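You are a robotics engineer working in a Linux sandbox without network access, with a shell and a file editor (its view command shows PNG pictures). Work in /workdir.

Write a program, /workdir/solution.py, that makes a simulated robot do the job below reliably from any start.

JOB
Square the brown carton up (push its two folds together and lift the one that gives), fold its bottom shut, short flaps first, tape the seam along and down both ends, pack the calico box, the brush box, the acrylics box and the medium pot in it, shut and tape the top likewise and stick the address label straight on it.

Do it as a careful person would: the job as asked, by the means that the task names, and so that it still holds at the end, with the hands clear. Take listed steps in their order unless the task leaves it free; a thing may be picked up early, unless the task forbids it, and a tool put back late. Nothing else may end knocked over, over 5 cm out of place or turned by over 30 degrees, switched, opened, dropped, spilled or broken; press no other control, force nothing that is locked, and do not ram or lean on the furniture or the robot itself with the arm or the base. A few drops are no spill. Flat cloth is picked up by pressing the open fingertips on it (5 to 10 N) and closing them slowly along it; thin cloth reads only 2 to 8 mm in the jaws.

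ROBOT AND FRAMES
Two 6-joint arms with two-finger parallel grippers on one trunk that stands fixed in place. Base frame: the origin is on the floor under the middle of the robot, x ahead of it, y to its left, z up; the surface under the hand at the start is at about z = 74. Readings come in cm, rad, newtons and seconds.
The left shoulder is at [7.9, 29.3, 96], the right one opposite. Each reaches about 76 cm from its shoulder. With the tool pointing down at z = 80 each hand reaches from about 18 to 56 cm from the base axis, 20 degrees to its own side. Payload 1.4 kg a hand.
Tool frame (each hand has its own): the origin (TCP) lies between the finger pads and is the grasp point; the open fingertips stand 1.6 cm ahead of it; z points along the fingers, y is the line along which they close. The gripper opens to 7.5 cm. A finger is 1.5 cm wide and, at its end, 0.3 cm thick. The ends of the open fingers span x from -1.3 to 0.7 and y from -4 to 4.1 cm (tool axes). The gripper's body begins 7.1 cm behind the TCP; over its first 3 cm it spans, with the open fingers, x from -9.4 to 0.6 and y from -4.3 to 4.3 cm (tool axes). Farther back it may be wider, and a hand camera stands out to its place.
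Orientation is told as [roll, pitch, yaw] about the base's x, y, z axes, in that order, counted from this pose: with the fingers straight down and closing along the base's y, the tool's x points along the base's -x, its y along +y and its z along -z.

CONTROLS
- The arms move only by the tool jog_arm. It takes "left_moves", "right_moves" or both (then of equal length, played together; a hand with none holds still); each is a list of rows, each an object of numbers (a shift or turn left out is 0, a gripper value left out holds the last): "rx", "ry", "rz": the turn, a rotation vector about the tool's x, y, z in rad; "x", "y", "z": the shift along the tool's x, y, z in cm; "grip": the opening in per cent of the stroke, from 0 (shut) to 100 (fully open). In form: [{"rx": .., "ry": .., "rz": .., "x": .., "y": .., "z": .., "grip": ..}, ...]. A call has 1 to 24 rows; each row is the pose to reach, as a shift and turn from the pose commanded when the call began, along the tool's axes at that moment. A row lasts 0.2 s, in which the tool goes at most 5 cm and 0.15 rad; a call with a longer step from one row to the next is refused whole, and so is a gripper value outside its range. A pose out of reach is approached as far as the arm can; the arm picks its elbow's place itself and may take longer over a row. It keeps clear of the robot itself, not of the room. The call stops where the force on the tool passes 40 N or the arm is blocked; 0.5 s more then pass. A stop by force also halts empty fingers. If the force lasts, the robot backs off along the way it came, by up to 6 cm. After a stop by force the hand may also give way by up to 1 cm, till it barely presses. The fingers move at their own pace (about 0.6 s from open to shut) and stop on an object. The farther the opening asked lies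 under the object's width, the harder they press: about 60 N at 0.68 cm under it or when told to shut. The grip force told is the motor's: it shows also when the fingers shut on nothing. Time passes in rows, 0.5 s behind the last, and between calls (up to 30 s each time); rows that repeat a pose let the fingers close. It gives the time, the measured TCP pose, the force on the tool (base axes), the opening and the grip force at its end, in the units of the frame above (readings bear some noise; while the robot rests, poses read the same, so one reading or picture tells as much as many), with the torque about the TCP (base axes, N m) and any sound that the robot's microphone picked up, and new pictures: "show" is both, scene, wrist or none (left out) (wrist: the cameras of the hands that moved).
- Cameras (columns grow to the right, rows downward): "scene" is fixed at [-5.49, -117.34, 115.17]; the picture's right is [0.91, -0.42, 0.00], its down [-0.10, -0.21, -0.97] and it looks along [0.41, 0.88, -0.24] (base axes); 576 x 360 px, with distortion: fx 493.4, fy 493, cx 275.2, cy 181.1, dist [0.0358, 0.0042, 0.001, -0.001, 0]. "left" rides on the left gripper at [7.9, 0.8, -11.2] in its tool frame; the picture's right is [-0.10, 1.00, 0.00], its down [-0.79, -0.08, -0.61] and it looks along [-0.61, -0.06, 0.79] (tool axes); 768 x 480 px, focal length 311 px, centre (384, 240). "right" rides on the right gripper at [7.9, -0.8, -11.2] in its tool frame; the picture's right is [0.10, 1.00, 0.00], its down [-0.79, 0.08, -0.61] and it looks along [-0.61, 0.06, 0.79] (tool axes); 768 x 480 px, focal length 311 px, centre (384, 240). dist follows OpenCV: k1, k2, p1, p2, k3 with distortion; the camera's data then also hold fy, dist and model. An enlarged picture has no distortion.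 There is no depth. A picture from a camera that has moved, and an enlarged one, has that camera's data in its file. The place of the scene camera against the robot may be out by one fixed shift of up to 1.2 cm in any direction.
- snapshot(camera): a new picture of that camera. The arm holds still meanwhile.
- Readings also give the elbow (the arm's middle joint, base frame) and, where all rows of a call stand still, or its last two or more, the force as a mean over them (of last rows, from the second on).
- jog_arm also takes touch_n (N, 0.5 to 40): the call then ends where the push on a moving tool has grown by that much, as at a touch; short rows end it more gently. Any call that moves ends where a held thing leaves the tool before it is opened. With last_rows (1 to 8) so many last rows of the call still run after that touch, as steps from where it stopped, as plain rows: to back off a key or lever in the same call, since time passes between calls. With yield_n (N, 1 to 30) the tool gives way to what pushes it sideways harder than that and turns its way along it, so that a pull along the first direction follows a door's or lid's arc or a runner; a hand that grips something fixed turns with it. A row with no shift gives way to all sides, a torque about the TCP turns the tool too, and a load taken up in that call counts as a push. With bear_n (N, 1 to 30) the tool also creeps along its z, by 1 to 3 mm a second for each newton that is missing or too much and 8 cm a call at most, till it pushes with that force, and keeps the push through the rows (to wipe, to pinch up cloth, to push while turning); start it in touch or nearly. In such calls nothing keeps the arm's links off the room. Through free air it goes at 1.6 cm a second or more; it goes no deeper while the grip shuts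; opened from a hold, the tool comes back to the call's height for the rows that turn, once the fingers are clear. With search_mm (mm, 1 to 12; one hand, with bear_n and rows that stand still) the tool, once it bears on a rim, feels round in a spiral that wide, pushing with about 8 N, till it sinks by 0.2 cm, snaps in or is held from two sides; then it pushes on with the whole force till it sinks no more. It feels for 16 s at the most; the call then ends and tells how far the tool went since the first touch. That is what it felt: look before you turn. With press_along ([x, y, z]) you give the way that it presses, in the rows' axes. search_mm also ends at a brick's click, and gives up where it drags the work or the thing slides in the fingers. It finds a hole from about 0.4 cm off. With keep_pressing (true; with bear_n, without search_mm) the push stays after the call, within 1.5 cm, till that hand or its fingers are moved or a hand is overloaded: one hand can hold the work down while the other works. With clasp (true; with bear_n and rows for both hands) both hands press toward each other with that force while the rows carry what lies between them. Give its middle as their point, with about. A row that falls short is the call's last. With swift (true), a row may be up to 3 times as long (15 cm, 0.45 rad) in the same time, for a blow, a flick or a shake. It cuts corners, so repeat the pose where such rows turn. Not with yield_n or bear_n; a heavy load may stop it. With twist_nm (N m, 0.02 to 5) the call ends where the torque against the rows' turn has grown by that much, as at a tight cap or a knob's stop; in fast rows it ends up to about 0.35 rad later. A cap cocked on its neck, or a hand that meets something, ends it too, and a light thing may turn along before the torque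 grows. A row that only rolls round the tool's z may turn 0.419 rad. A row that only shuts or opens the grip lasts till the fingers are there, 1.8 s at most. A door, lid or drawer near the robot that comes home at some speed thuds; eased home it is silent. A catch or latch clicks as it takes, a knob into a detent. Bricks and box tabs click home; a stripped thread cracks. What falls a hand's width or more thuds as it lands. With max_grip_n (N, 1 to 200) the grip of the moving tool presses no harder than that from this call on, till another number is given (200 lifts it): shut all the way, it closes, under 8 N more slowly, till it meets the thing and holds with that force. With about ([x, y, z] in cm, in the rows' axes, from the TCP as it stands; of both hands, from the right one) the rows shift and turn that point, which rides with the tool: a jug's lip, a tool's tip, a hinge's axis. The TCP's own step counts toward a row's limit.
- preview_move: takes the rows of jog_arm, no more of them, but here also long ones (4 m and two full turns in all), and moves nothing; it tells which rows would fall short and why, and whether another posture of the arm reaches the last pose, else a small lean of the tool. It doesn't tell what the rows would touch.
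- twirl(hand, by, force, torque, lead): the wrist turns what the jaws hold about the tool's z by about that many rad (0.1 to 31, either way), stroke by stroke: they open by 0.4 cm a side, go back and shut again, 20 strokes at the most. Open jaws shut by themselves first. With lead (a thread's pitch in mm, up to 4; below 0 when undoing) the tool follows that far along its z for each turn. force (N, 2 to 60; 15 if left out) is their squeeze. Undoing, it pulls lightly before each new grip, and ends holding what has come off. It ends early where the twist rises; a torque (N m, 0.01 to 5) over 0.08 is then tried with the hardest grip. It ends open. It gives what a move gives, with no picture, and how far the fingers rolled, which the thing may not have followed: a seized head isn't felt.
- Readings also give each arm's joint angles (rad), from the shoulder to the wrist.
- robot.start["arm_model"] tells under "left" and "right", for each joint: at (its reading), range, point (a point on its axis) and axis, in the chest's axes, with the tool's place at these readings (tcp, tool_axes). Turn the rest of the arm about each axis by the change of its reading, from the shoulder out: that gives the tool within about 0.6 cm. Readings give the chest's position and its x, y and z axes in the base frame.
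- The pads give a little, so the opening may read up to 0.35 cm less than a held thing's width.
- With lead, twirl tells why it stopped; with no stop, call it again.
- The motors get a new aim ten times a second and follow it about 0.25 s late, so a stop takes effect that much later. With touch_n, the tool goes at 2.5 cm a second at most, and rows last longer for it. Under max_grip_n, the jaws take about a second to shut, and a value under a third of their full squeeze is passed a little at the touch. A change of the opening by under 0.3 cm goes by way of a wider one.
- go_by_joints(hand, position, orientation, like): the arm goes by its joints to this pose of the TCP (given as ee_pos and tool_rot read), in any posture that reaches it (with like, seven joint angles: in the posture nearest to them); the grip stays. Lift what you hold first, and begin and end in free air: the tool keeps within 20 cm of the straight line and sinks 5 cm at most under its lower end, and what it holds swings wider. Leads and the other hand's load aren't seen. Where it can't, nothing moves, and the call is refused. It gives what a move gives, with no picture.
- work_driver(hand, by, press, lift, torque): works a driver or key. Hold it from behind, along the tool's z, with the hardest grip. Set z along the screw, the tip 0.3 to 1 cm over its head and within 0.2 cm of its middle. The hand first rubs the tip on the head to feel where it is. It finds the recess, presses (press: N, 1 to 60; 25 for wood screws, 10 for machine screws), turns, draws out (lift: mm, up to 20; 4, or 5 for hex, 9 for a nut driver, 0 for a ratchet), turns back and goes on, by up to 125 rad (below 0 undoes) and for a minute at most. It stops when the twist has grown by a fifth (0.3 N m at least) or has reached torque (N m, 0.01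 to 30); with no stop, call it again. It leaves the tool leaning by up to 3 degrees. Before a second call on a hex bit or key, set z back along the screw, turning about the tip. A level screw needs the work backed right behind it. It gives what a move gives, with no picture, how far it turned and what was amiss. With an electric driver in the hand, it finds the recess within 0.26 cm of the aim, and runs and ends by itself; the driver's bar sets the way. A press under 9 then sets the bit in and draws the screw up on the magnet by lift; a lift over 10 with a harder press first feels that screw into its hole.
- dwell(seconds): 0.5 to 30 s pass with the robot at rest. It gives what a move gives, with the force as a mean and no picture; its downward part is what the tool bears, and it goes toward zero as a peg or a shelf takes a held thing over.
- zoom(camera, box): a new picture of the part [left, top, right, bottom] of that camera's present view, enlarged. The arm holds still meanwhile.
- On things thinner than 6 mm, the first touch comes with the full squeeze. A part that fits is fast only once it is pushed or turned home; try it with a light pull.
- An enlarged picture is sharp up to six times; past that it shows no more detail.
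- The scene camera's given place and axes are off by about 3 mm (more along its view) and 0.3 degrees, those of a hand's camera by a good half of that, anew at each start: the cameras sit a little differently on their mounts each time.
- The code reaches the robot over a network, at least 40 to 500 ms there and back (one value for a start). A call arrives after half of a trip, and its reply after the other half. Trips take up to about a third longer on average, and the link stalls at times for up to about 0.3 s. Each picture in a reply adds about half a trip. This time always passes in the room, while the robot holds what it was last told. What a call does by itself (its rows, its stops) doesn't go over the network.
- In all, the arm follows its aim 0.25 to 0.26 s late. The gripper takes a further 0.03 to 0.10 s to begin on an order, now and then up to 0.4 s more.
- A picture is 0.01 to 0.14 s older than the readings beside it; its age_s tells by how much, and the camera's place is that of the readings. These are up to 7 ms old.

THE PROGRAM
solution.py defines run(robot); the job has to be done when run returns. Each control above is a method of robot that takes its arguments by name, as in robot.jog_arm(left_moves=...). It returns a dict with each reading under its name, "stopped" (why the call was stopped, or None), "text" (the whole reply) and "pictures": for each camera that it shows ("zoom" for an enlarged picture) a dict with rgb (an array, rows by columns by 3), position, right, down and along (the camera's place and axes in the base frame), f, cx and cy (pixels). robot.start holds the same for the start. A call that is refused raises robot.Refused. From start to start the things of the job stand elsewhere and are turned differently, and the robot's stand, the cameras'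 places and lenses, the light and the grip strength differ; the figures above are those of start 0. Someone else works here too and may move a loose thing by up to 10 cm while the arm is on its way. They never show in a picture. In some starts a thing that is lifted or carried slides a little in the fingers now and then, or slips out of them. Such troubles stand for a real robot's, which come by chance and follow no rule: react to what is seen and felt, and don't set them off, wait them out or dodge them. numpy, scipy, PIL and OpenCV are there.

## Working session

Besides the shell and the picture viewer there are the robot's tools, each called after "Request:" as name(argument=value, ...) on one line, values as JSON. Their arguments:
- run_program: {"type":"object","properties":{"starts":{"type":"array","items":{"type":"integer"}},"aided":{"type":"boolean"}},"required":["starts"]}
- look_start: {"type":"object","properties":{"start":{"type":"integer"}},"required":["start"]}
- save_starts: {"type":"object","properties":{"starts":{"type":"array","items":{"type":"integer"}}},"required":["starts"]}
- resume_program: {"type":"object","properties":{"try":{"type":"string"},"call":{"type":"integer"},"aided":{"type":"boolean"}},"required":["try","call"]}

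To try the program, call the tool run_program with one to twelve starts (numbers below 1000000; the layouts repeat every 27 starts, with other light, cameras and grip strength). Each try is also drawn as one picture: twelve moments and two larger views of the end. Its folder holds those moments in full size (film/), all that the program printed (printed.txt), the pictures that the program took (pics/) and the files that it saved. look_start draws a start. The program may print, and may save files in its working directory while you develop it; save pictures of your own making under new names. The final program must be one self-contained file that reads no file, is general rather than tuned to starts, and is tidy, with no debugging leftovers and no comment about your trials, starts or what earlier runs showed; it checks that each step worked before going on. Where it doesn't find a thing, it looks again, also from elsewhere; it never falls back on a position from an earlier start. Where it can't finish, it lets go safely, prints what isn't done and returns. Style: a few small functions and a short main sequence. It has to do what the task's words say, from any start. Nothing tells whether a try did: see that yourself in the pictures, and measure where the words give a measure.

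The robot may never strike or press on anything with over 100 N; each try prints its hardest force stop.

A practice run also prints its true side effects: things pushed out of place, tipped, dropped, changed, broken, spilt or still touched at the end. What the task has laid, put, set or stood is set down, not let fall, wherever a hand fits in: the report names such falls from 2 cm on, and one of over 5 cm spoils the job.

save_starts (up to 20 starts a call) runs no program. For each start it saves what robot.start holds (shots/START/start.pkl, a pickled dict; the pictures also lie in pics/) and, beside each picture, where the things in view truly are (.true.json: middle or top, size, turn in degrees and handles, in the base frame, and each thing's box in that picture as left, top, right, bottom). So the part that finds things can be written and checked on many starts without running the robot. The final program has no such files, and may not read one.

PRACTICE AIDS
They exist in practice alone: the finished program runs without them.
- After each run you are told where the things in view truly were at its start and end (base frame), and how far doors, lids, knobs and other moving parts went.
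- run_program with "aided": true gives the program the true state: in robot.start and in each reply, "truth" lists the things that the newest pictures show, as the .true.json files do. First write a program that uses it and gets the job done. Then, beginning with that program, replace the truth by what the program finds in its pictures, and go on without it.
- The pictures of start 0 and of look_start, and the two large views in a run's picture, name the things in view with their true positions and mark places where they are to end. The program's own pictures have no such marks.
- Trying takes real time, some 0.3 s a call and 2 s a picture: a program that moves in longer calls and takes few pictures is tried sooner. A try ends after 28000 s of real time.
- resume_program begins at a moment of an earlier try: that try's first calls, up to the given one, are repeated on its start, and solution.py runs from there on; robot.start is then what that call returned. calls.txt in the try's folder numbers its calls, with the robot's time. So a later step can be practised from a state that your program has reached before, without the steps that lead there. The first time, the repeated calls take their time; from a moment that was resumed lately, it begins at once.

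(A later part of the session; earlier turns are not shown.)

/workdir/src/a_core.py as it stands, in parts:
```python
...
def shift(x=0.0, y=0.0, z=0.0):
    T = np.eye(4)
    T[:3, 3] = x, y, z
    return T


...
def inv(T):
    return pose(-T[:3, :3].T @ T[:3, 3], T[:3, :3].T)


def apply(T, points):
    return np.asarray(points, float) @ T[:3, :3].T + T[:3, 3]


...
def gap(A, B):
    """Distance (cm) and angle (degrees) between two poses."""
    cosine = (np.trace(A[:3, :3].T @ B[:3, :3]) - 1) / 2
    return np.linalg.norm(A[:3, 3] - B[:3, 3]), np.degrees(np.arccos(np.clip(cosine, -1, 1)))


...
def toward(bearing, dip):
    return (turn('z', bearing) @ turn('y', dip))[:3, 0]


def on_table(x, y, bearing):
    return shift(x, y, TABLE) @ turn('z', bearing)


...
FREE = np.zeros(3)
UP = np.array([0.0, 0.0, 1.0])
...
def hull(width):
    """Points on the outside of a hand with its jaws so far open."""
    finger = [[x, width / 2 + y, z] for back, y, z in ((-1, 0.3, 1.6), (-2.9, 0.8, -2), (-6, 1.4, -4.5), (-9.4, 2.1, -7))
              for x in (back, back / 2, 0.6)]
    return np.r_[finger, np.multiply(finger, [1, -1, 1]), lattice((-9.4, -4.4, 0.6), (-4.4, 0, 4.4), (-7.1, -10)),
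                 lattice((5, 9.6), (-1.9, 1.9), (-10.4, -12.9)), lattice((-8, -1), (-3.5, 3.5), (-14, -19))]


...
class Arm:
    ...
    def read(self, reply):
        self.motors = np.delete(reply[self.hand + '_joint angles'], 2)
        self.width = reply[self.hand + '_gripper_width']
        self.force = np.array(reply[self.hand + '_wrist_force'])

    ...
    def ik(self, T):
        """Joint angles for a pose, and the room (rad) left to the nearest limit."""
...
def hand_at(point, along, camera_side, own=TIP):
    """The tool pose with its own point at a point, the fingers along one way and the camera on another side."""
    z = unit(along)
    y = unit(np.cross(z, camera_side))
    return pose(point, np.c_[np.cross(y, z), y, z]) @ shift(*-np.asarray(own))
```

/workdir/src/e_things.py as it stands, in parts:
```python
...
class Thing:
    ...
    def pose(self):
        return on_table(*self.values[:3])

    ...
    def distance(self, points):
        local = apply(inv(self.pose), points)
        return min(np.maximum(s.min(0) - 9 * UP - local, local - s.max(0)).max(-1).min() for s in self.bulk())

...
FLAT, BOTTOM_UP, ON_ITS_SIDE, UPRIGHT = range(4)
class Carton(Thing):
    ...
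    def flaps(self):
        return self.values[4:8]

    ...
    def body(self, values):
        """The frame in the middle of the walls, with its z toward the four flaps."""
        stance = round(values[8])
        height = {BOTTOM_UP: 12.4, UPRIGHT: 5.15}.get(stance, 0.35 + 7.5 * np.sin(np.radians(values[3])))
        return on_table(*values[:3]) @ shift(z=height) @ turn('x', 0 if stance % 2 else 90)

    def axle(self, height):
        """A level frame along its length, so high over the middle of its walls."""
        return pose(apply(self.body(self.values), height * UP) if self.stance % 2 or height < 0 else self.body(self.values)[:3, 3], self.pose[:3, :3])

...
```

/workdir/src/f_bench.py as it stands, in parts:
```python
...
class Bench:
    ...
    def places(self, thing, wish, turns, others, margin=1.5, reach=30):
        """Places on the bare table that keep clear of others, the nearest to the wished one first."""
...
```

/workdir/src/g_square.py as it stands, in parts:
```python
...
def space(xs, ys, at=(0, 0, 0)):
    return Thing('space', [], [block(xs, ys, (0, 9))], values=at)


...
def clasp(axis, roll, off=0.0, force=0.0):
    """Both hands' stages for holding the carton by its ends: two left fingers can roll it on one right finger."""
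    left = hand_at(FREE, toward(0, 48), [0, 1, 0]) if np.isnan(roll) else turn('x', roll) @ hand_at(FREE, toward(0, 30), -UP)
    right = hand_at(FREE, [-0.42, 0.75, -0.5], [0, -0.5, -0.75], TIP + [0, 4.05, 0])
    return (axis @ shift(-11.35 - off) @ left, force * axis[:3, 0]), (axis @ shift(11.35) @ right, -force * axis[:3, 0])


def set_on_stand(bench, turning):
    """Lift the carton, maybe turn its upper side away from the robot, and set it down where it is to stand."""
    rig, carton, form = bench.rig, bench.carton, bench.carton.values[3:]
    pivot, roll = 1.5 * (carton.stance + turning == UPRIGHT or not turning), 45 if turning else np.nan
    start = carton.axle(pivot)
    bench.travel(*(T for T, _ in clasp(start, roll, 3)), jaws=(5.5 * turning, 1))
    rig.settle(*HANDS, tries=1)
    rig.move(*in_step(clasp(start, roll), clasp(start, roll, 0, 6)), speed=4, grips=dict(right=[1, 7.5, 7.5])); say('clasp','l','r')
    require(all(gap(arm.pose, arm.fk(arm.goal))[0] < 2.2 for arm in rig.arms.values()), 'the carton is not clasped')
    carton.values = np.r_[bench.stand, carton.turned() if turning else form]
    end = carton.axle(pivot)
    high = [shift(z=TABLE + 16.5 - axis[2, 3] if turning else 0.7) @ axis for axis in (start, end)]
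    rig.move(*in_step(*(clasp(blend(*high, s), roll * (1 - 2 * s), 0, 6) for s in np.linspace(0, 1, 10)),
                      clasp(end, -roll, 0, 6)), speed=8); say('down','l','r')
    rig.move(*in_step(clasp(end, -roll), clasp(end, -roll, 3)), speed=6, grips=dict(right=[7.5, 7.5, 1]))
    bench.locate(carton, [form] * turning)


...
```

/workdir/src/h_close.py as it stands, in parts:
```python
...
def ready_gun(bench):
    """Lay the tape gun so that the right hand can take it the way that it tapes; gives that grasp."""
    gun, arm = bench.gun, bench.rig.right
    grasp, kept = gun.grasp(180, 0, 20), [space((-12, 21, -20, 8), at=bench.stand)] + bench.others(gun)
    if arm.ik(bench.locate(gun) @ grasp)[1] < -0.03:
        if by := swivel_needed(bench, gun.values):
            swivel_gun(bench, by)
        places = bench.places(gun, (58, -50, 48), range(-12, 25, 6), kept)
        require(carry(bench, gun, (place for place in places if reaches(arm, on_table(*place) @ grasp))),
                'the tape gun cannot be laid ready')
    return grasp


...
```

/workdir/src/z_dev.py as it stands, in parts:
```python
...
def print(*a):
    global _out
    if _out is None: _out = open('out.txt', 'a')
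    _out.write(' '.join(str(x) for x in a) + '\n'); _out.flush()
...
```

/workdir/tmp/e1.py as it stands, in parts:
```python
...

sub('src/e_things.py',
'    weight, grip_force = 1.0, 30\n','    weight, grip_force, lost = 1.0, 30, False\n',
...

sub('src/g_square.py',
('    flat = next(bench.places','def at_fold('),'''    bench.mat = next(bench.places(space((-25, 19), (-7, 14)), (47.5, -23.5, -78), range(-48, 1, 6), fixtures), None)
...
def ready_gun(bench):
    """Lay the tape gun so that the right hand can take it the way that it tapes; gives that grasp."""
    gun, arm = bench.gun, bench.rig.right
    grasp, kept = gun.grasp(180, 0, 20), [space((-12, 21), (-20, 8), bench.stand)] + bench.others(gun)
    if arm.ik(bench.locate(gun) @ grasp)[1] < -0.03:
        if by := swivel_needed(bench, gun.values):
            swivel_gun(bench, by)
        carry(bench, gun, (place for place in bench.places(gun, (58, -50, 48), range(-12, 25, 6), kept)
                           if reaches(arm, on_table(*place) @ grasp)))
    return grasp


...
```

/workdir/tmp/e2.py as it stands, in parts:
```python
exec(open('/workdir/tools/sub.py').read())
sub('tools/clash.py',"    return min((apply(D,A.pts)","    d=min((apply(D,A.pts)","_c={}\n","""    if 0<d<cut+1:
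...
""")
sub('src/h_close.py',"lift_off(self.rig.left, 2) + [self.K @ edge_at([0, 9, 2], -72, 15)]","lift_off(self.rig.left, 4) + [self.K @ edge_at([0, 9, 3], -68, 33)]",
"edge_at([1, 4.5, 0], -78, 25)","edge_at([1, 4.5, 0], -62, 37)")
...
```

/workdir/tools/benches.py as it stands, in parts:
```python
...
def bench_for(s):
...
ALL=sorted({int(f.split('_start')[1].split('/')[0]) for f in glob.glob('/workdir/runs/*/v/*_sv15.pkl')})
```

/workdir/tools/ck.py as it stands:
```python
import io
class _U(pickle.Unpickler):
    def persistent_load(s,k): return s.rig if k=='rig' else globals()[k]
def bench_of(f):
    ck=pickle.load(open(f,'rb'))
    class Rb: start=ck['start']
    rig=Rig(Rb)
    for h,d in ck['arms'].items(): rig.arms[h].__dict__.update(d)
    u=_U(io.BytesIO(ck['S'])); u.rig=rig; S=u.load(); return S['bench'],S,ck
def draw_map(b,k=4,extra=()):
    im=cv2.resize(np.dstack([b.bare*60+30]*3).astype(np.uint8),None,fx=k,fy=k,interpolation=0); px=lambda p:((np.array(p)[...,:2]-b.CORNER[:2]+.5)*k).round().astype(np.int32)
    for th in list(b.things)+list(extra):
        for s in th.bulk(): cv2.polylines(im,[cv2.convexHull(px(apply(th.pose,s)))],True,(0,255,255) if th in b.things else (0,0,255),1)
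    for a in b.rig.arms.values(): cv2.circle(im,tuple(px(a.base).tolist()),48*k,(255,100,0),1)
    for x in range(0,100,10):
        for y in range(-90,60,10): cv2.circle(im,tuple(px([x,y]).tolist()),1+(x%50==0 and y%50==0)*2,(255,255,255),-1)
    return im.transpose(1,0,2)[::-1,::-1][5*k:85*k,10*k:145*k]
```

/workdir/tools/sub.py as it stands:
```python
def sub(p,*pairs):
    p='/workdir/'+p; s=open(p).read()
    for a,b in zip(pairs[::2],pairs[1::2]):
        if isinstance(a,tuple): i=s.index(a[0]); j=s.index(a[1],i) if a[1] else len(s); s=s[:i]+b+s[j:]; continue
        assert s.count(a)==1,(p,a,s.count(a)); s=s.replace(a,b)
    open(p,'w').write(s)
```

```bash
cd /workdir && cat src/b_calib.py src/c_survey.py src/d_see.py
```

```text
# ---------------------------------------------------------------- pictures and calibration

def paint(image, points, value):
    cv2.fillConvexPoly(image, cv2.convexHull(points.round().astype(np.int32)), value)


class View:
    """A picture with the place of its camera."""

    def __init__(self, picture, arm=None):
        self.rgb, self.arm = picture['rgb'], arm
        self.K = np.array([[picture['f'], 0, picture['cx'] - 0.5],
                           [0, picture.get('fy', picture['f']), picture['cy'] - 0.5], [0, 0, 1]])
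        self.free = np.full(self.rgb.shape[:2], 255, np.uint8)
        if arm is None:
            self.T = pose(picture['position'], np.array([picture['right'], picture['down'], picture['along']]).T)
            if 'dist' in picture:
                self.rgb = cv2.undistort(self.rgb, self.K, np.array(picture['dist'], float))
        else:
            self.motors, self.grey = arm.joints - arm.offset, arm.grey
            self.T = arm.pose @ arm.camera
            self.mask_gripper(arm)

    def mask_gripper(self, arm):
        half = arm.width / 2
        finger = np.array([[x, half + y, z] for xs, ys, z in (((-1.5, 0.9), (-0.3, 0.7), 2.0),
                                                            ((-9.4, 1.0), (-0.3, 2.2), -6.5))
                           for x in xs for y in ys])
        body = [[x, y, z] for x in (-9.4, 1.0) for y in (-max(half + 2.2, 4.4), max(half + 2.2, 4.4))
                for z in (-6.6, -12)]
        for part in (finger, finger * [1, -1, 1], body):
            paint(self.free, self.project(apply(arm.pose, part)), 0)

    def project(self, points):
        p = apply(inv(self.T), points) @ self.K.T
        return p[..., :2] / np.maximum(p[..., 2:], 0.5)

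    def rays(self, pixels):
        pixels = np.asarray(pixels, float)
        ones = np.ones(pixels.shape[:-1] + (1,))
        return np.concatenate([pixels, ones], -1) @ np.linalg.inv(self.K).T @ self.T[:3, :3].T

    def cast(self, points, z):
        """The x and y at which the lines of sight through points meet a level."""
        rays = points - self.T[:3, 3]
        return self.T[:2, 3] + rays[:, :2] * (z - self.T[2, 3]) / np.minimum(rays[:, 2:], -5)

    def flatten(self, frame, size, scale):
        """The picture as it lies in a frame's xy plane (columns x, rows y), and where it is valid."""
        H = self.K @ (inv(self.T) @ frame)[:3, [0, 1, 3]] / [scale, scale, 1]
        shape = int(size[0] * scale), int(size[1] * scale)
        flat = cv2.warpPerspective(self.rgb, H, shape, flags=cv2.WARP_INVERSE_MAP | cv2.INTER_LINEAR)
        valid = cv2.warpPerspective(self.free, H, shape, flags=cv2.WARP_INVERSE_MAP | cv2.INTER_NEAREST)
        rows, columns = np.ogrid[:shape[1], :shape[0]]
        valid[H[2, 0] * columns + H[2, 1] * rows + H[2, 2] < 1] = 0
        return flat, valid


def landmarks(view):
    """SIFT features of a picture, found in its view from above."""
    frame, scale = shift(10, -70, TABLE + 1.5), 8.0
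    flat, valid = view.flatten(frame, (80, 115), scale)
    keys, codes = cv2.SIFT_create(1200, contrastThreshold=0.015).detectAndCompute(
        flat[:, :, 1], cv2.erode(valid, np.ones((9, 9))))
    keep = [i for i, key in enumerate(keys) if key.size < 13]
    places = apply(frame, np.reshape([(*keys[i].pt, 0) for i in keep], (-1, 3)) / scale)
    return dict(places=places, pixels=view.project(places), codes=codes[keep] if keep else np.zeros((0, 128)),
                angles=np.array([keys[i].angle for i in keep]))


def match(a, b, K):
    """Index pairs of the features that two pictures share."""
    none = np.zeros((0, 2), int)
    if min(len(a['codes']), len(b['codes'])) < 15:
        return none
    d = (a['codes'] ** 2).sum(1)[:, None] + (b['codes'] ** 2).sum(1) - 2 * a['codes'] @ b['codes'].T
    d[np.abs(wrap(a['angles'][:, None] - b['angles'])) > 30] = 1e9
    for axis in (0, 1):
        d[np.abs(a['places'][:, axis, None] - b['places'][:, axis]) > 14] = 1e9
    i, j = np.arange(len(d)), d.argmin(1)
    good = (d[i, j] < 0.6 * np.partition(d, 1, axis=1)[:, 1]) & (d[i, j] < 260 ** 2) & (d.argmin(0)[j] == i)
    i, j = i[good], j[good]
    if len(i) < 12:
        return none
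    fits = cv2.findEssentialMat(a['pixels'][i], b['pixels'][j], K, cv2.RANSAC, 0.999, 1.0)[1]
    return none if fits is None or np.count_nonzero(fits) < 10 else np.c_[i, j][fits.ravel() > 0]


def tracks(views):
    """Features seen in three pictures or more: rough places, and (picture, feature, pixel) sightings."""
    marks = [landmarks(view) for view in views]
    first = np.cumsum([0] + [len(m['pixels']) for m in marks])
    links = np.concatenate([match(marks[a], marks[b], views[a].K) + first[[a, b]]
                            for a, b in itertools.combinations(range(len(views)), 2)])
    graph = sparse.coo_matrix((np.ones(len(links)), links.T), shape=(first[-1],) * 2)
    label = connected_components(graph, directed=False)[1]
    owner = np.repeat(np.arange(len(views)), np.diff(first))
    pixels, places = (np.concatenate([m[key] for m in marks]) for key in ('pixels', 'places'))
    groups = [np.flatnonzero(label == k) for k in np.flatnonzero(np.bincount(label) >= 3)]
    groups = [g for g in groups if len(set(owner[g])) == len(g)]
    if len(groups) < 30:
        raise Unfinished('the cameras show too little to calibrate the arms')
    seen = np.concatenate(groups)
    feature = np.repeat(np.arange(len(groups)), [len(g) for g in groups])
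    return np.array([places[g].mean(0) for g in groups]), owner[seen], feature, pixels[seen]


def error_prior(views):
    """Inverse covariance of each picture's six joint errors and three shifts.

    One arm's pictures share their zero errors, and these leave the fingertips within millimetres."""
    zero = np.diag(np.r_[np.radians([0.6, 0.5, 0.6, 2.3, 2.3, 2.5]), 0.17, 0.17, 0.2] ** 2)
    scatter = np.diag(np.r_[np.radians([0.17, 0.17, 0.17, 0.3, 0.3, 0.45]), 0.05, 0.05, 0.05] ** 2)
    covariance = np.kron(np.eye(len(views)), scatter)
    for arm in {view.arm for view in views}:
        T, points, axes = arm.chain(np.array([0.1, 0.5, 1.58, 1.08, 1.65, 0.4]))
        tie = np.eye(9)
        tie[6:, :6] = -np.cross(axes, T[:3, 3] - points).T
        own = [float(view.arm is arm) for view in views]
        covariance += np.kron(np.outer(own, own), tie @ zero @ tie.T)
    return np.linalg.inv(covariance)


def calibrate(views):
    """Bundle adjustment for the arms' zero errors; it also corrects the pictures' places."""
    X, picture, feature, pixels = tracks(views)
    K, prior, errors = views[0].K, error_prior(views), np.zeros((len(views), 9))
    for step in range(30):
        chains = [v.arm.chain(v.motors + e[:6]) for v, e in zip(views, errors)]
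        for view, chain, error in zip(views, chains, errors):
            view.T = shift(*error[6:]) @ chain[0] @ view.arm.camera
        T = np.array([v.T for v in views])[picture]
        points, axes = (np.array([c[k] for c in chains])[picture] for k in (1, 2))
        p = np.einsum('nji,nj->ni', T[:, :3, :3], X[feature] - T[:, :3, 3])
        miss = p[:, :2] / p[:, 2:] * K[0, 0] + K[:2, 2] - pixels
        weight = 1.5 / np.sqrt(1 + (miss ** 2).sum(1) / max(0.7, 40 * 0.75 ** step) ** 2)
        lens = np.concatenate([np.broadcast_to(np.eye(2), (len(p), 2, 2)), -p[:, :2, None] / p[:, 2:, None]], 2)
        JX = lens * (K[0, 0] * weight / p[:, 2])[:, None, None] @ T[:, :3, :3].transpose(0, 2, 1)
        Jq = np.concatenate([-JX @ np.cross(axes, X[feature][:, None] - points).transpose(0, 2, 1), -JX], 2)
        change, moved = schur_step(Jq, JX, miss * weight[:, None], picture, feature, prior, errors)
        errors, X = errors + change, X + np.clip(moved, -4, 4)
    for arm in {view.arm for view in views}:
        mean = np.mean([e for v, e in zip(views, errors) if v.arm is arm], axis=0)
        arm.offset, arm.drift, arm.goal = mean[:6], mean[6:], arm.goal + mean[:6]


def schur_step(Jq, JX, miss, picture, feature, prior, errors):
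    """One Gauss-Newton step for the pictures' errors and the features' places."""
    (n, k), m = errors.shape, feature.max() + 1
    U, V, W = np.zeros((n, k, n, k)), np.tile(np.eye(3) * 1e-3, (m, 1, 1)), np.zeros((m, n, k, 3))
    gq, gX = np.zeros((n, k)), np.zeros((m, 3))
    np.add.at(U, (picture, slice(None), picture), Jq.transpose(0, 2, 1) @ Jq)
    np.add.at(V, feature, JX.transpose(0, 2, 1) @ JX)
    np.add.at(W, (feature, picture), Jq.transpose(0, 2, 1) @ JX)
    np.add.at(gq, picture, np.einsum('nij,ni->nj', Jq, miss))
    np.add.at(gX, feature, np.einsum('nij,ni->nj', JX, miss))
    W, V = W.reshape(m, k * n, 3), np.linalg.inv(V)
    WV = W @ V
    S = U.reshape(k * n, k * n) + prior - np.tensordot(WV, W, ([0, 2], [0, 2]))
    change = -np.linalg.solve(S, gq.ravel() + prior @ errors.ravel() - np.einsum('mij,mj->i', WV, gX))
    return change.reshape(n, k), -np.einsum('mij,mj->mi', V, gX + change @ W)


SURVEY = {'left': [[0.21, -0.39, 2.58, 0.19, 1.08, 0.49], [-0.14, -0.49, 2.1, 1.19, 0.86, 0.14],
                   [0.91, -0.3, 1.88, 1.25, 2.25, 0.07], [1.14, -0.61, 2.64, 0.71, 2.29, -0.9],
                   [0.48, 0.34, 1.12, 1.43, 1.8, -1.06]],
          'right': [[0.4, 0.45, 1.16, 1.39, 1.44, 0.19], [0.94, -0.56, 2.48, 0.68, 2.34, 0.11],
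                    [-0.09, -1.0, 2.5, 1.01, 1.18, -1.67], [-0.35, -0.1, 2.27, 1.23, 0.59, -1.22],
                    [-0.27, 0.26, 1.86, 1.34, 1.0, -0.25]]}
OVERVIEW = {'left': [[40, 22, TABLE], [45, 4, TABLE]], 'right': [[50, -24, TABLE], [60, -52, TABLE]]}


def survey(rig):
    """Look at the table from several postures and calibrate the arms on these pictures."""
    views = [View(rig.robot.start['pictures'][hand], rig.arms[hand]) for hand in HANDS]
    postures = [SURVEY[hand] + [rig.arms[hand].vantage(point, 42) for point in OVERVIEW[hand]] for hand in HANDS]
    for left, right in zip(*postures):
        rig.swing(left, right, hold=4)
        views += [rig.look(hand) for hand in HANDS]
    calibrate(views)
    return views


# ---------------------------------------------------------------- finding shapes in pictures

TINTS = {'table': (-0.19, 0.18, 0.8), 'card': (0.15, -0.27, 0.7), 'tape': (0.36, -0.55, 0.6),
         'cream': (-0.04, -0.07, 1.15), 'red': (0.75, -0.1, 0.55), 'blue': (-0.52, 0.48, 0.4),
         'green': (-0.55, -0.3, 0.4), 'white': (-0.1, 0.12, 1.35), 'black': (-0.07, 0.09, 0.15),
         'grey': (0.01, -0.01, 0.15)}   # log red and blue over green, and log brightness, against the gripper


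def tint(rgb):
    return np.log(rgb + 4.0) @ np.array([[1, 0, 1 / 3], [-1, -1, 1 / 3], [0, 1, 1 / 3]])


def likeness(view, rgb, names):
    """How likely it is that pixels of a view have one of the named colours."""
    weights = np.array([1, 1, 0.25]) / 0.07
    known = np.array(list(TINTS.values())) * weights
    odds = (tint(rgb) - tint(view.grey)) * weights @ known.T - (known ** 2).sum(1) / 2
    odds = np.exp(odds - odds.max(-1, keepdims=True))
    return odds @ np.isin(list(TINTS), names) / odds.sum(-1)


def chart(views, names, frame, size, scale):
    """For each cell of a plane: in how many views it has a named colour, and in how many it is seen."""
    votes, seen = np.zeros((2, int(size[1] * scale), int(size[0] * scale)), np.float32)
    for view in views:
        flat, valid = view.flatten(frame, size, scale)
        votes[valid > 0] += likeness(view, flat[valid > 0], names)
        seen += valid > 0
    return votes, seen


def prism(outline, low, high):
    return np.array([[x, y, z] for z in (low, high) for x, y in outline], float)


def block(xs, ys, zs):
    return prism([(xs[0], ys[0]), (xs[1], ys[0]), (xs[1], ys[1]), (xs[0], ys[1])], *zs)


def drum(x, y, radius, zs):
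    return prism([(x, y) + radius * toward(a, 0)[:2] for a in range(0, 360, 20)], *zs)


def spot(views, names, slices, middle, reach, bearings):
    """The x, y and bearing at which slices (level, parts that the last view casts on it) best match a colour."""
    scale, last = 2, views[-1]
    shadows = [[[last.cast(apply(on_table(*middle[:2], bearing), part), TABLE + z) - middle[:2] for part in parts]
                for z, parts in slices] for bearing in bearings]
    half = int(max(np.abs(part).max() for shadow in shadows for parts in shadow for part in parts)) + 3
    corner, size = np.subtract(middle[:2], reach + half), [2 * (reach + half)] * 2
    charts = [chart(views, names, shift(*corner, TABLE + z), size, scale) for z, _ in slices]
    charts = [(votes - 0.4 * seen) / (seen + 0.5) for votes, seen in charts]
    found = []
    for bearing, shadow in zip(bearings, shadows):
        score = 0
        for evidence, parts in zip(charts, shadow):
            inside = np.zeros([2 * half * scale + 1] * 2, np.float32)
            for part in parts:
                paint(inside, (part + half) * scale, 1)
            rim = cv2.dilate(inside, cv2.getStructuringElement(cv2.MORPH_ELLIPSE, (7, 7))) - inside
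            score = score + cv2.matchTemplate(evidence, inside / inside.sum() - rim / rim.sum(), cv2.TM_CCORR)
        _, best, _, cell = cv2.minMaxLoc(score)
        found.append((best, *corner + half + np.array(cell) / scale, bearing))
    return max(found)[1:]


def first_hit(solids, eye, rays):
    """How far along each ray it meets the first of some prisms."""
    nearest = np.full(len(rays), np.inf)
    for solid in solids:
        low, high = np.split(solid, 2)
        up = high[:1] - low[:1]
        normals = unit(np.r_[np.cross(np.roll(low, -1, 0) - low, up), up, -up])
        slopes = rays @ normals.T + 1e-12
        meets = (((np.r_[low, high[:1], low[:1]] - eye) * normals).sum(1) - 0.02) / slopes
        enter, leave = np.where(slopes < 0, meets, 0).max(1), np.where(slopes > 0, meets, np.inf).min(1)
        nearest = np.where(enter < leave, np.minimum(nearest, enter), nearest)
    return nearest


def edge_marks(solids, spacing):
    """Marks along the edges of prisms, as weights of their corners, and the like for the edges' directions."""
    corners, marks, along, first = np.concatenate(solids), [], [], 0
    pick = np.eye(len(corners))
    for n in (len(solid) // 2 for solid in solids):
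        for i in range(n):
            for a, b in first + np.array([(i, (i + 1) % n), (n + i, n + (i + 1) % n), (i, n + i)][:2 + (n == 4)]):
                count = round(np.linalg.norm(corners[a] - corners[b]) / spacing)
                marks += [pick[a] + (pick[b] - pick[a]) * (k + 0.5) / count for k in range(count)]
                along += [pick[b] - pick[a]] * count
        first += 2 * n
    return np.array(marks), np.array(along)


def edges_near(view, names, solids, points, along, span):
    """Which edge marks a view sees, their normals, which lie on the outline, and edge strength across them."""
    eye, pixels = view.T[:3, 3], view.project(points)
    normals = unit(view.project(points + 0.01 * along) - pixels + 1e-9)[:, ::-1] * [1, -1]
    ahead, behind = (np.isfinite(first_hit(solids, eye, view.rays(pixels + s * normals))) for s in (1.5, -1.5))
    normals[ahead] *= -1
    grid = (pixels[:, None] + normals[:, None] * np.arange(-span - 3, span + 4)[:, None]).astype(np.float32)
    rgb = cv2.remap(view.rgb, grid, None, cv2.INTER_LINEAR).astype(float)
    free = cv2.remap(view.free, grid, None, cv2.INTER_NEAREST) > 0
    seen = (first_hit(solids, eye, points - eye) > 1) & free[:, span] & free[:, span + 6]
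    like, outline = likeness(view, rgb, names), ahead != behind
    step = np.linalg.norm(rgb[:, 4:-2] - rgb[:, 2:-4], axis=2) * free[:, 6:] * free[:, :-6]
    peak = cv2.dilate(step, np.ones((1, 5)))
    sides = like[:, :-6] * np.where(outline[:, None], 1 - 0.8 * like[:, 6:], 0.5 * like[:, 6:])
    return seen, normals, outline, sides * (step / (peak + 1e-6)) ** 4 * np.tanh((peak / 20) ** 2)


def fit(views, names, shape, guess, spread, blur=1.0):
    """The parameters at which a shape's edges lie on those in the views, and the share of its outline that does."""
    values = np.array(guess, float)
    marks, along = edge_marks(shape(values), 0.5 if len(shape(values)) < 3 else 1.0)
    for width in np.geomspace(blur, 0.2, 9):
        solids = shape(values)
        corners = np.concatenate(solids)
        points = marks @ corners
        nudged = np.array([marks @ np.concatenate(shape(values + 0.01 * e)) for e in np.diag(spread)])
        normal, pull, support = np.eye(len(values)), (guess - values) / spread, []
        for view in views:
            scale = view.K[0, 0] / np.maximum(apply(inv(view.T), points)[:, 2:], 8)
            span = int(min(2.2 * width * np.median(scale), 40)) + 3
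            seen, normals, outline, strength = edges_near(view, names, solids, points, along @ corners, span)
            offsets = np.arange(-span, span + 1) / scale
            odds = strength * np.exp(-offsets ** 2 / (2 * (width ** 2 + scale ** -2))) * seen[:, None]
            trust = odds.sum(1) / (odds.sum(1) + 0.4)
            miss = (odds * offsets).sum(1) / (odds.sum(1) + 1e-9)
            J = ((view.project(nudged) - view.project(points)) * normals).sum(2).T / scale / 0.01
            normal += J.T * trust @ J / (1.5 * width) ** 2
            pull += J.T * trust @ miss / (1.5 * width) ** 2
            support += list(trust[seen & outline] > 0.4)
        values += 1.3 * np.linalg.solve(normal, pull) * spread
    return values, sum(support) / (len(support) + 8)
```

```bash
cd /workdir && python3 - <<'E'
exec(open('tools/sub.py').read())
sub('src/e_things.py', '''        """A level frame along its length, so high over the middle of its walls."""
        return pose(apply(self.body(self.values), height * UP) if self.stance % 2 or height < 0 else self.body(self.values)[:3, 3], self.pose[:3, :3])''',
'''        """A level frame along its length, so far from the middle of its walls toward the four flaps."""
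        return pose(apply(self.body(self.values), height * UP), self.pose[:3, :3])''')
sub('src/g_square.py', "1.5 * (carton.stance + turning == UPRIGHT or not turning), 45 if turning else np.nan", "1.5 * (carton.stance == ON_ITS_SIDE if turning else carton.stance % 2), 45 if turning else np.nan")
sub('src/h_close.py', "space((-12, 21, -20, 8), at=bench.stand)", "space((-12, 21), (-20, 8), bench.stand)")
E
./go end; cat tools/dry.py; ./dryall 1 10 4 15
```

```text
08:21:45
# dry run of solution.py with an ideal robot from saved survey views: python3 tools/dry.py [run dirs]
import sys,pickle,os,glob,re
os.environ['OPENBLAS_NUM_THREADS']='1'
import numpy as np,cv2
dirs=[os.path.abspath(d if '/' in d else sorted(glob.glob(f'/workdir/runs/*_start{d}/v/*_sv15.pkl'))[-1].split('/v/')[0]) for d in sys.argv[1:] or ['0']]
_d='/workdir/tmp/dry/'+'_'.join(sys.argv[1:]).replace('/','');os.makedirs(_d,exist_ok=True);os.chdir(_d)
for d in dirs:
    open('out.txt','w').close()
    g={'__name__':'sol'};exec(compile(open('/workdir/solution.py').read().replace('np.arange(-9.5, -15, -0.8)','np.arange(-9.9, -12.4, -0.8)'),'/workdir/solution.py','exec'),g)
    c=dict(g)
    for f in('body','clash'): exec(open(f'/workdir/tools/{f}.py').read(),c)
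    G=g['G']; G['dry']=True; resumed=g['RESUME'] and len(sys.argv)==1
    ck=pickle.load(open(sorted(glob.glob(g['RESUME']))[0] if resumed else d+'/ck_cal.pkl','rb'))
    if not resumed: g['RESUME']=None
    def survey(rig):
        V=[]
        for f in sorted(glob.glob(d+'/v/*_sv*.pkl')):
            e=pickle.load(open(f,'rb')); v=g['View'].__new__(g['View']); v.__dict__.update(e); v.rgb=cv2.imdecode(e['rgb'],1); v.free=cv2.imdecode(e['free'],0); v.grey=rig.arms[v.hand].grey; V.append(v)
        for h,a in rig.arms.items(): a.__dict__.update(ck['arms'][h])
        return V
    g['survey']=survey; g['checkpoint']=lambda n:None; g['keep']=g['shot']=lambda *a,**k:None
    _b={}
    def env():
        b=G['S'].get('bench'); B={}
        for th in b.things if b else []:
            if th.name=='carton':
                for i,s in enumerate(th.shape(th.values)): B[f'carton{i}']=(c['Cvx'](s),np.eye(4))
            else:
                for i,s in enumerate(th.bulk()):
                    k=th.name[:5]+str(i)
                    if k not in _b: _b[k]=c['Cvx'](s if k=='addre0' else np.r_[s,s*[1,1,0]])
                    B[k]=(_b[k],th.pose)
        return B
    class Fake:
        class Refused(Exception): pass
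        def __init__(s):
            s.start=dict(ck['start']);s.start.pop('truth',None);s.a={h:g['Arm'](h,s.start) for h in g['HANDS']};s.q={h:ck['arms'][h]['sent'] for h in s.a};s.w={h:ck['arms'][h]['width'] for h in s.a};s.t=0
        def jog_arm(s,**k):
            r=dict(s.start,text='',stopped=None); Q={}; arms=G['rig'].arms
            for h,a in s.a.items():
                T=a.fk(s.q[h]);worst=9;A=arms[h];Q[h]=[]; w0=s.w[h]
                for m in k.get(h+'_moves',[]):
                    s.q[h],room=a.ik(T@g['pose']([m['x'],m['y'],m['z']],g['matrix']([m['rx'],m['ry'],m['rz']])));s.w[h]=m.get('grip',s.w[h]/.075)*.075
                lag=A.lead*g['FRICTION']/(g['FRICTION']+g['PLAY'])+A.strain(A.goal)
                if h+'_moves' in k:
                    import inspect
                    T,P,X=A.chain(s.q[h]-lag); F=np.linalg.norm(np.linalg.solve(np.c_[np.cross(X,T[:3,3]-P),X],lag*g['STIFFNESS'])[:3]); e=g['gap'](T,A.fk(s.q[h]))[0]
                    if e-.38*F>3.9: g['print']('  ','>'.join(f[3] for f in inspect.stack()[5:9][::-1] if f[3] not in('run','experiment','<lambda>','steps','move','run_joints','persevere','close_carton')),G['rec'].n,f'block{h[0]} {5+.38*F-e:.1f} F{F:.0f}')
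                r[h+'_joint angles']=list(np.insert(s.q[h]-lag-A.bias,2,0));r[h+'_gripper_width']=max(s.w[h],.3)
            s.t+=.2*max(len(k.get(h+'_moves',[])) for h in s.a)+.8; r['time']=s.t
            return r
        def snapshot(s,camera): return dict(pictures=ck['start']['pictures'])
        def zoom(s,camera,box): return dict(pictures={'zoom':ck['start']['pictures']['scene']})
        def dwell(s,seconds): s.t+=seconds; return s.jog_arm()
    rj=g['Rig'].run_joints
    def run_joints(rig,paths,grips=None,**k):
        import inspect
        E=env(); W={}; moving=inspect.stack()[1][3]=="move"; n=max(map(len,paths.values())); o=[]
        for h,p in paths.items():
            q=np.array([s[0] for s in p])-rig.arms[h].offset; x=np.maximum(g['LIMITS'][:,0]-q,q-g['LIMITS'][:,1]).max(0)
            if x.max()>0.005: o.append(f'limit {h} J{x.argmax()+1} {x.max():.2f}')
        for i in sorted(set(list(range(1,n,2))+[n-1])):
            B={}
            for h,a in rig.arms.items():
                w=np.atleast_1d((grips or {}).get(h,a.width)); w=np.interp(i/max(n-1,1),np.linspace(0,1,len(w)),w)
                B[h]=c['arm_bodies'](a,paths[h][i][0] if h in paths else a.goal,max(w,2*bool(a.load)),g['inv'](a.grasp) if a.load and a.load.name=='tape gun' else None)
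            D={'LR':(c['nearest'](B['left'],B['right']),3.5)}
            for h in paths:
                D[h[0]+'E']=c['nearest'](B[h],{k:v for k,v in E.items() if not(k.startswith('tape') and (rig.arms[h].load or moving)) and not(rig.arms[h].load and k[:5]==rig.arms[h].load.name[:5]) and not(k.startswith('carton') and moving)},('tipA','tipB')),(3 if rig.arms[h].tip is not g['TIP'] and rig.arms[h].load else 0.6)
                D[h[0]+'T']=c['lowest'](B[h],('tipA','tipB','groll','groller','gplate','ghandle')),0.8; D[h[0]+'K']=c['nearest'](B[h],c['TRUNK'],('upper',)),2.5
            for key,(dd,lim) in D.items():
                if dd[0]<lim and (key not in W or dd<W[key][0]): W[key]=dd,i
        o+=[f'{key} {dd[0]:.1f} {dd[1]}-{dd[2]} @{i+1}/{n}' for key,(dd,i) in W.items()]
        if o: g['print']('  ','>'.join(f'{f[3]}' for f in inspect.stack()[1:5][::-1] if f[3] not in('run','experiment','<lambda>','steps','move')),G['rec'].n,'; '.join(o))
        return rj(rig,paths,grips,**k)
    g['Rig'].run_joints=run_joints
    mv=g['Rig'].move
    def move(rig,left=None,right=None,**k):
        import inspect
        for h,w in zip(g['HANDS'],(left,right)):
            if w is None: continue
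            a=rig.arms[h]; e=np.max([g['gap'](T@g['shift'](*a.tip),a.fk(a.posture(T))@g['shift'](*a.tip)) for T,_ in a.stages(w)[1:]],axis=0)
            if e[0]>.1 or e[1]>8: f=inspect.stack()[1]; g['print'](f'   lean {f[3]}:{f[2]} {h} {e[0]:.1f}cm {e[1]:.0f}deg')
        return mv(rig,left,right,**k)
    g['Rig'].move=move
    g['run'](Fake())
    print('## dry',d[-10:] if not resumed else 'resume')
    for l in open('out.txt').read().split('\n'):
        if l and not l.startswith(('[','inhand','tape ','   tip','label ')): print(l[:220])
set_walls blockl n=2: 15: -0.5 F13, 1: 0.9 F13
lean set_on_stand left n=2: 15: -45 1.6cm, 1: -13 
stand_carton>set_on_stand>T lK n=4: 1: 1.7 j4-beam, 4: 2.0 j4-beam, 10: 2.1 j4-beam
lean fold_short_flaps right n=4: 1: -17 , 4: -14 , 10: -14 
close_carton>roll_right_flap LR n=2: 10: 3.1 body-elbow, 1: 3.5 body-elbow
lean roll_right_flap right n=4: 1: -14 , 4: -11 , 10: -11 
fold_long_flaps>bar_long_flaps>T LR n=4: 1: 2.1 tipB-body, 4: 2.1 tipB-body, 10: 2.1 tipB-body
fold_long_flaps>bar_long_flaps LR n=4: 1: 2.2 tipA-body, 4: 2.2 tipA-body, 10: 2.2 tipA-body
roll_to>roll LR n=4: 1: 3.1 tipA-groller, 4: 3.1 tipA-groller, 10: 3.1 tipA-groller
lean along_seam left n=4: 1: -13 , 4: -11 , 15: -10 
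run_tape>along_seam LR n=4: 1: 3.1 tipA-groller, 4: 3.1 tipA-groller, 10: 3.1 tipA-groller
down_near_end>roll rK n=4: 1: 2.0 motor-trunk, 4: 2.0 motor-trunk, 10: 2.0 motor-trunk
lean down_near_end left n=1: 1: -9 
roll_to>roll rK n=4: 1: 2.0 motor-trunk, 4: 2.0 motor-trunk, 10: 2.0 motor-trunk
roll blockl n=4: 1: 0.9 F16, 15: 0.9 F16, 4: 1.0 F16
stand_carton>set_on_stand lK n=1: 1: 2.4 j4-beam
stand_carton>set_on_stand lE n=1: 1: 0.4 cam-calic0
stick_label LR n=2: 1: 3.3 tipA-finA, 15: 3.3 tipA-finA
close_carton>fold_short_flaps LR n=2: 4: 3.0 finB-elbow, 10: 3.2 finB-elbow
take>visit>T LR n=2: 4: 1.1 finB-j5, 10: 3.0 finB-j5
stick_label>peel_label lE n=1: 4: -0.4 finA-addre1
lean stick_label left n=1: 4: -13 
lean swivel_gun right n=1: 10: -9 
stand_carton>set_on_stand>T lE n=1: 15: 0.4 body-carton7
```

```bash
cd /workdir && cat tools/benches.py; cat tmp/d/15.txt | cut -c1-150 | head -20; cat tmp/d/1.txt | cut -c1-150 | head -10
```

```text
# benches for all surveyed layouts (cached values)
exec(open('/workdir/tools/env.py').read()); exec(open('/workdir/tools/ck.py').read())
def bench_for(s):
    global survey
    d=sorted(glob.glob(f'/workdir/runs/*_start{s}/v/*_sv15.pkl'))[-1].split('/v/')[0]; ck=pickle.load(open(d+'/ck_cal.pkl','rb'))
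    class Rb: start=ck['start']
    rig=Rig(Rb)
    for h,e in ck['arms'].items(): rig.arms[h].__dict__.update(e)
    c=f'/workdir/tmp/bench{s}.pkl'
    if not os.path.exists(c):
        survey=lambda rig:survey_views(d)[0]; b=Bench(rig); pickle.dump(([t.values for t in b.things],b.bare),open(c,'wb'))
    V,bare=pickle.load(open(c,'rb')); b=Bench.__new__(Bench); b.rig,b.carton,b.gun,b.label,b.goods=rig,Carton(),Gun(),Label(),goods(); b.things=[b.carton,b.gun,b.label]+b.goods; b.bare=bare
    for t,v in zip(b.things,V): t.values=v
    b.truth=ck['truth']; return b
ALL=sorted({int(f.split('_start')[1].split('/')[0]) for f in glob.glob('/workdir/runs/*/v/*_sv15.pkl')})
## dry 73_start15
   set_walls 19 blockl -0.5 F13
   stand_carton>set_on_stand>travel>swing 28 lE 0.4 body-carton7 @14/14
   lean set_on_stand:1213 left 1.7cm 44deg
   lean set_on_stand:1218 left 1.6cm 45deg
   lean fold_short_flaps:1280 right 0.0cm 13deg
   lean roll_right_flap:1294 right 0.0cm 10deg
   fold_long_flaps>bar_long_flaps>travel>swing 82 LR 2.1 tipB-body @10/10
   fold_long_flaps>bar_long_flaps 83 LR 2.2 tipA-body @2/15
   roll_to>roll 106 LR 3.1 tipA-groller @13/13
   lean along_seam:1453 left 0.0cm 10deg
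   run_tape>along_seam 107 LR 3.1 tipA-groller @2/10
   down_near_end>roll 114 rK 2.0 motor-trunk @16/16
   roll_to>roll 116 rK 2.0 motor-trunk @6/6
   roll 121 blockl 0.9 F16
   stand_carton>set_on_stand>travel>swing 148 lK 2.1 j4-beam @16/16
style cal 0.0,0.0,-10.0,0.0 [36.6 11.3  2.5]
style bru .0,.0,.0,.0 [37.   5.1 30. ]
style acr .0,1.4,.0,.0 [35.5  3.6 30. ]
style med 20.0,-0.0,0.0,0.0 [35.5  3.6 30. ]
## dry 082_start1
   set_walls 33 blockl 0.9 F13
   lean set_on_stand:1213 left 0.0cm 13deg
   lean set_on_stand:1218 left 0.0cm 13deg
   stand_carton>set_on_stand>travel>swing 50 lK 2.2 j4-beam @15/15
   lean fold_short_flaps:1278 right 0.0cm 11deg
   lean fold_short_flaps:1280 right 0.0cm 17deg
   close_carton>roll_right_flap 78 LR 3.5 body-elbow @2/2
   lean roll_right_flap:1294 right 0.0cm 14deg
   fold_long_flaps>bar_long_flaps>travel>swing 94 LR 2.1 tipB-body @10/10
```

```bash
cd /workdir && cat > tmp/t.py <<'E'
exec(open('/workdir/tools/benches.py').read())
import builtins
for s in ALL:
    b=bench_for(s); fixtures=[b.label,b.gun]
    mats=b.places(space((-27,19),(-7,13)),(47.5,-22.5,-78),range(-48,7,6),fixtures)
    mat=max(itertools.islice(mats,200),key=lambda p:min(p[0],47)); stand=next(b.places(space((-6,16),(-7,12)),(45.7,-15,-42),[0],[b.label]))
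    c=b.carton; c0=c.values[:3].copy()
    use=c0 if not np.any(np.greater(gap(c.pose,on_table(*mat)),(3,8))) else mat
    c.values=np.r_[apply(on_table(*use),[-7.5,0,0])[:2],use[2],90,0,0,0,0,0]
    A=c.axle(0); L=b.rig.left; R=b.rig.right
    o=[]
    T=clasp(A,45,3)[0][0]
    o.append(f'turn: d{b.label.distance(apply(T,hull(5.5))):.1f} ik{min(L.ik(T)[1],L.ik(clasp(A,45)[0][0])[1]):.2f} R{R.ik(clasp(A,45)[1][0])[1]:.2f}|')
    for side in([0,1,0],[0,-1,0],[0,0,-1]):
        for dip in(48,):
            T=A@shift(-14.35)@hand_at(FREE,toward(0,dip),side)
            o.append(f'd{b.label.distance(apply(T,hull(0))):.1f} ik{L.ik(T)[1]:.2f}')
    builtins.print(s,c0.round(),mat.round(),stand.round(),b.label.values.round(),*o)
E
python3 tmp/t.py
```

```text
0 [ 51. -23. -97.] [ 48. -22. -78.] [ 46. -15. -42.] [61. 11. -9.] turn: d10.9 ik0.42 R0.80| d8.0 ik-0.14 d5.6 ik1.02 d9.5 ik1.08
1 [ 54. -24. -78.] [ 48. -22. -78.] [ 46. -15. -42.] [46. 16. 33.] turn: d-0.1 ik0.47 R0.72| d3.9 ik-0.13 d3.9 ik0.94 d2.6 ik1.00
2 [ 48. -12. -78.] [ 48. -22. -72.] [ 46. -15. -42.] [48. 24. 35.] turn: d9.1 ik0.42 R0.60| d8.0 ik0.05 d6.0 ik1.05 d9.8 ik1.12
3 [ 47. -19. -77.] [ 48. -22. -84.] [ 46. -15. -42.] [55. 14. 16.] turn: d3.4 ik0.61 R0.70| d6.4 ik-0.33 d3.9 ik0.91 d4.5 ik0.95
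4 [ 52. -29. -84.] [ 48. -22. -72.] [ 46. -15. -42.] [61.  3. 33.] turn: d11.9 ik0.36 R0.63| d8.0 ik0.00 d6.6 ik1.08 d9.3 ik1.11
5 [ 47. -23. -98.] [ 49. -24. -90.] [ 46. -15. -42.] [55. 11. 13.] turn: d-0.1 ik0.70 R0.76| d3.9 ik-0.47 d3.6 ik0.67 d2.6 ik0.87
6 [ 55. -28. -84.] [ 48. -22. -78.] [ 46. -15. -42.] [58. 16. 36.] turn: d8.5 ik0.44 R0.72| d8.0 ik-0.23 d5.7 ik0.99 d9.0 ik1.05
7 [ 52. -30. -79.] [ 48. -22. -72.] [ 46. -15. -42.] [60.  8. 13.] turn: d13.7 ik0.27 R0.67| d8.0 ik0.08 d7.8 ik1.04 d12.2 ik1.05
8 [ 50. -22. -93.] [ 48. -22. -72.] [ 46. -15. -42.] [56. 13.  8.] turn: d10.3 ik0.48 R0.68| d8.0 ik-0.04 d5.3 ik1.03 d9.5 ik1.09
9 [ 55. -26. -81.] [ 48. -22. -78.] [ 46. -15. -42.] [ 60.  12. -12.] turn: d9.4 ik0.22 R0.74| d8.0 ik-0.11 d4.6 ik1.02 d7.9 ik1.08
10 [ 51. -30. -79.] [ 48. -22. -72.] [ 46. -15. -42.] [60.  4. 20.] turn: d12.9 ik0.30 R0.63| d8.0 ik0.09 d6.2 ik1.05 d10.9 ik1.07
11 [ 52. -30. -79.] [ 49. -24. -84.] [ 46. -15. -42.] [52. 11. 40.] turn: d-0.1 ik0.54 R0.76| d3.9 ik-0.30 d3.9 ik0.88 d2.6 ik0.93
13 [ 51. -30. -78.] [ 48. -22. -72.] [ 46. -15. -42.] [58.  9. 25.] turn: d11.2 ik0.35 R0.61| d8.0 ik0.03 d6.0 ik0.99 d10.8 ik1.07
14 [ 52. -17. -69.] [ 48. -22. -78.] [ 46. -15. -42.] [53. 16. -4.] turn: d5.6 ik0.39 R0.74| d6.1 ik-0.11 d3.9 ik1.01 d5.9 ik1.07
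15 [ 50. -14. -78.] [  50.  -20. -102.] [ 46. -15. -42.] [57. 22. 13.] turn: d-1.9 ik0.52 R0.62| d4.5 ik-1.01 d4.5 ik-1.00 d2.6 ik0.01
17 [  53.  -27. -100.] [ 48. -26. -84.] [ 46. -15. -42.] [55. 10. 30.] turn: d2.8 ik0.59 R0.73| d6.0 ik-0.23 d3.9 ik0.98 d3.3 ik1.03
18 [ 52. -19. -82.] [ 48. -22. -78.] [ 46. -15. -42.] [60. 23. 33.] turn: d14.3 ik0.43 R0.72| d9.8 ik-0.17 d10.3 ik1.02 d14.8 ik1.08
19 [  30.  -26. -130.] [  44.   -8. -102.] [ 43. -15. -42.] [ 65.  -2. -50.] turn: d16.5 ik0.16 R0.44| d14.6 ik-0.91 d12.7 ik-0.23 d14.3 ik0.25
20 [ 53. -30. -74.] [ 48. -22. -72.] [ 46. -15. -42.] [59.  4. 16.] turn: d12.3 ik0.26 R0.68| d8.0 ik0.06 d6.1 ik1.04 d10.7 ik1.04
21 [  54.  -33. -102.] [ 48. -22. -72.] [ 46. -15. -42.] [58.  7. 14.] turn: d11.8 ik0.29 R0.65| d8.0 ik0.10 d5.9 ik1.04 d10.3 ik1.07
23 [ 44. -24. -91.] [ 48. -22. -78.] [ 46. -15. -42.] [52. 16. 18.] turn: d4.5 ik0.42 R0.67| d7.2 ik-0.13 d3.9 ik0.98 d5.6 ik1.04
26 [ 52. -23. -54.] [ 48. -26. -78.] [ 46. -15. -42.] [55. 10. 31.] turn: d5.1 ik0.47 R0.68| d8.0 ik-0.11 d3.9 ik0.99 d6.2 ik1.05
```

```bash
cd /workdir && cat > tmp/t.py <<'E'
exec(open('/workdir/tools/benches.py').read())
import builtins
for s in (1,5,11,15,17,19,-1,-2,-3):
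    b=bench_for(max(s,0)); fixtures=[b.label,b.gun]
    mats=b.places(space((-27,19),(-7,13)),(47.5,-22.5,-78),range(-48,7,6),fixtures)
    mat=max(itertools.islice(mats,200),key=lambda p:min(p[0],47)); stand=next(b.places(space((-6,16),(-7,12)),(45.7,-15,-42),[0],[b.label]))
    c=b.carton; c0=c.values[:3].copy()
    use=c0 if not np.any(np.greater(gap(c.pose,on_table(*mat)),(3,8))) else mat
    c.values=np.r_[apply(on_table(*use),[-7.5,0,0])[:2],use[2],90,0,0,0,0,0]
    if s<0: c.values=np.r_[stand+[(0,0,0),(-6,-3,15),(6,3,-15)][-s-1],90,0,0,0,0,1]
    A=c.axle(1.5*(s<0)); L=b.rig.left; R=b.rig.right
    o=[]
    for br,side in((0,[0,-1,0]),(15,[0,-1,0]),(25,[0,-1,0]),(15,[0,0,-1]),(25,[0,0,-1])):
            T=A@shift(-14.35)@hand_at(FREE,toward(br,48),side)
            o.append(f'| d{b.label.distance(apply(T,hull(0))):.1f} ik{L.ik(T)[1]:.2f} w{apply(T,[-4.4,0,-16.6])[0]:.0f}')
    builtins.print(s,*o)
E
python3 tmp/t.py
```

```text
1 | d3.9 ik0.94 w44 | d4.4 ik1.10 w41 | d4.9 ik1.08 w39 | d3.4 ik1.17 w39 | d5.8 ik1.12 w37
5 | d3.6 ik0.67 w53 | d4.2 ik1.00 w50 | d4.6 ik1.11 w48 | d2.9 ik1.05 w47 | d4.3 ik1.17 w45
11 | d3.9 ik0.88 w50 | d4.3 ik1.03 w46 | d4.8 ik1.15 w44 | d3.9 ik1.09 w43 | d4.9 ik1.22 w42
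15 | d4.5 ik-1.00 w62 | d4.1 ik0.28 w58 | d4.0 ik0.64 w56 | d2.6 ik0.62 w55 | d2.6 ik0.82 w53
17 | d3.9 ik0.98 w48 | d4.7 ik1.13 w45 | d5.2 ik1.17 w43 | d6.2 ik1.19 w42 | d6.6 ik1.31 w41
19 | d12.7 ik-0.23 w56 | d14.5 ik0.51 w52 | d15.5 ik0.78 w50 | d14.9 ik0.65 w49 | d15.5 ik0.87 w47
-1 | d15.8 ik0.42 w29 | d17.3 ik0.34 w27 | d18.1 ik0.28 w25 | d18.0 ik1.11 w27 | d18.0 ik1.04 w26
-2 | d25.2 ik-0.12 w18 | d25.3 ik-0.26 w16 | d25.3 ik-0.37 w16 | d24.5 ik0.87 w18 | d24.9 ik0.75 w18
-3 | d10.0 ik0.89 w41 | d10.4 ik0.82 w38 | d10.5 ik0.79 w36 | d10.8 ik1.16 w37 | d10.8 ik1.17 w36
```

```bash
cd /workdir && python3 - <<'E'
s=open('tmp/t.py').read()
s=s.replace("for br,side in((0,[0,-1,0]),(15,[0,-1,0]),(25,[0,-1,0]),(15,[0,0,-1]),(25,[0,0,-1])):","for br,dip,side in((15,45,[0,-1,-1]),(15,42,[0,-1,-.5]),(15,45,[0,1,-1]),(20,45,[0,-1,-1]),(15,45,[0,-1,-2])):").replace("toward(br,48)","toward(br,dip)").replace(" w{apply(T,[-4.4,0,-16.6])[0]:.0f}"," x{apply(inv(A)@T,hull(0)[hull(0)[:,2]<0])[:,0].max()+14.35:.1f}")
open('tmp/t.py','w').write(s)
E
python3 tmp/t.py
```

```text
1 | d3.8 ik1.10 x-0.5 | d4.6 ik1.06 x-1.8 | d4.3 ik0.68 x1.2 | d4.3 ik1.10 x-0.5 | d4.3 ik1.11 x0.7
5 | d3.8 ik0.98 x-0.5 | d3.3 ik0.93 x-1.8 | d4.3 ik0.40 x1.2 | d3.8 ik1.04 x-0.5 | d3.8 ik0.99 x0.7
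11 | d3.8 ik1.02 x-0.5 | d4.1 ik0.97 x-1.8 | d4.3 ik0.54 x1.2 | d3.9 ik1.08 x-0.5 | d4.3 ik1.03 x0.7
15 | d4.8 ik0.42 x-0.5 | d4.2 ik0.44 x-1.8 | d4.3 ik-0.10 x1.2 | d4.6 ik0.59 x-0.5 | d3.0 ik0.49 x0.7
17 | d6.2 ik1.12 x-0.5 | d4.8 ik1.08 x-1.8 | d4.3 ik0.60 x1.2 | d6.4 ik1.19 x-0.5 | d6.3 ik1.13 x0.7
19 | d15.7 ik0.56 x-0.5 | d15.6 ik0.57 x-1.8 | d17.9 ik-0.34 x1.2 | d16.1 ik0.71 x-0.5 | d15.0 ik0.60 x0.7
-1 | d17.9 ik0.89 x-0.5 | d18.0 ik0.68 x-1.8 | d18.3 ik1.06 x1.2 | d18.0 ik0.84 x-0.5 | d17.9 ik0.97 x0.7
-2 | d24.9 ik0.32 x-0.5 | d25.2 ik0.08 x-1.8 | d25.4 ik0.79 x1.2 | d25.1 ik0.24 x-0.5 | d24.6 ik0.60 x0.7
-3 | d10.5 ik1.05 x-0.5 | d10.4 ik0.96 x-1.8 | d10.3 ik0.99 x1.2 | d10.4 ik1.04 x-0.5 | d10.6 ik1.08 x0.7
```

```bash
cd /workdir && python3 - <<'E'
exec(open('tools/sub.py').read())
sub('src/g_square.py', "hand_at(FREE, toward(0, 48), [0, 1, 0])", "hand_at(FREE, toward(20, 45), [0, -1, -1])")
E
./go end; ./dryall 1 15 | grep -i stand
```

```text
08:24:35
stand_carton>set_on_stand>T lK n=2: 1: 1.7 j4-beam, 15: 2.1 j4-beam
stand_carton>set_on_stand lK n=1: 1: 2.4 j4-beam
stand_carton>set_on_stand lE n=1: 1: 0.4 cam-calic0
```

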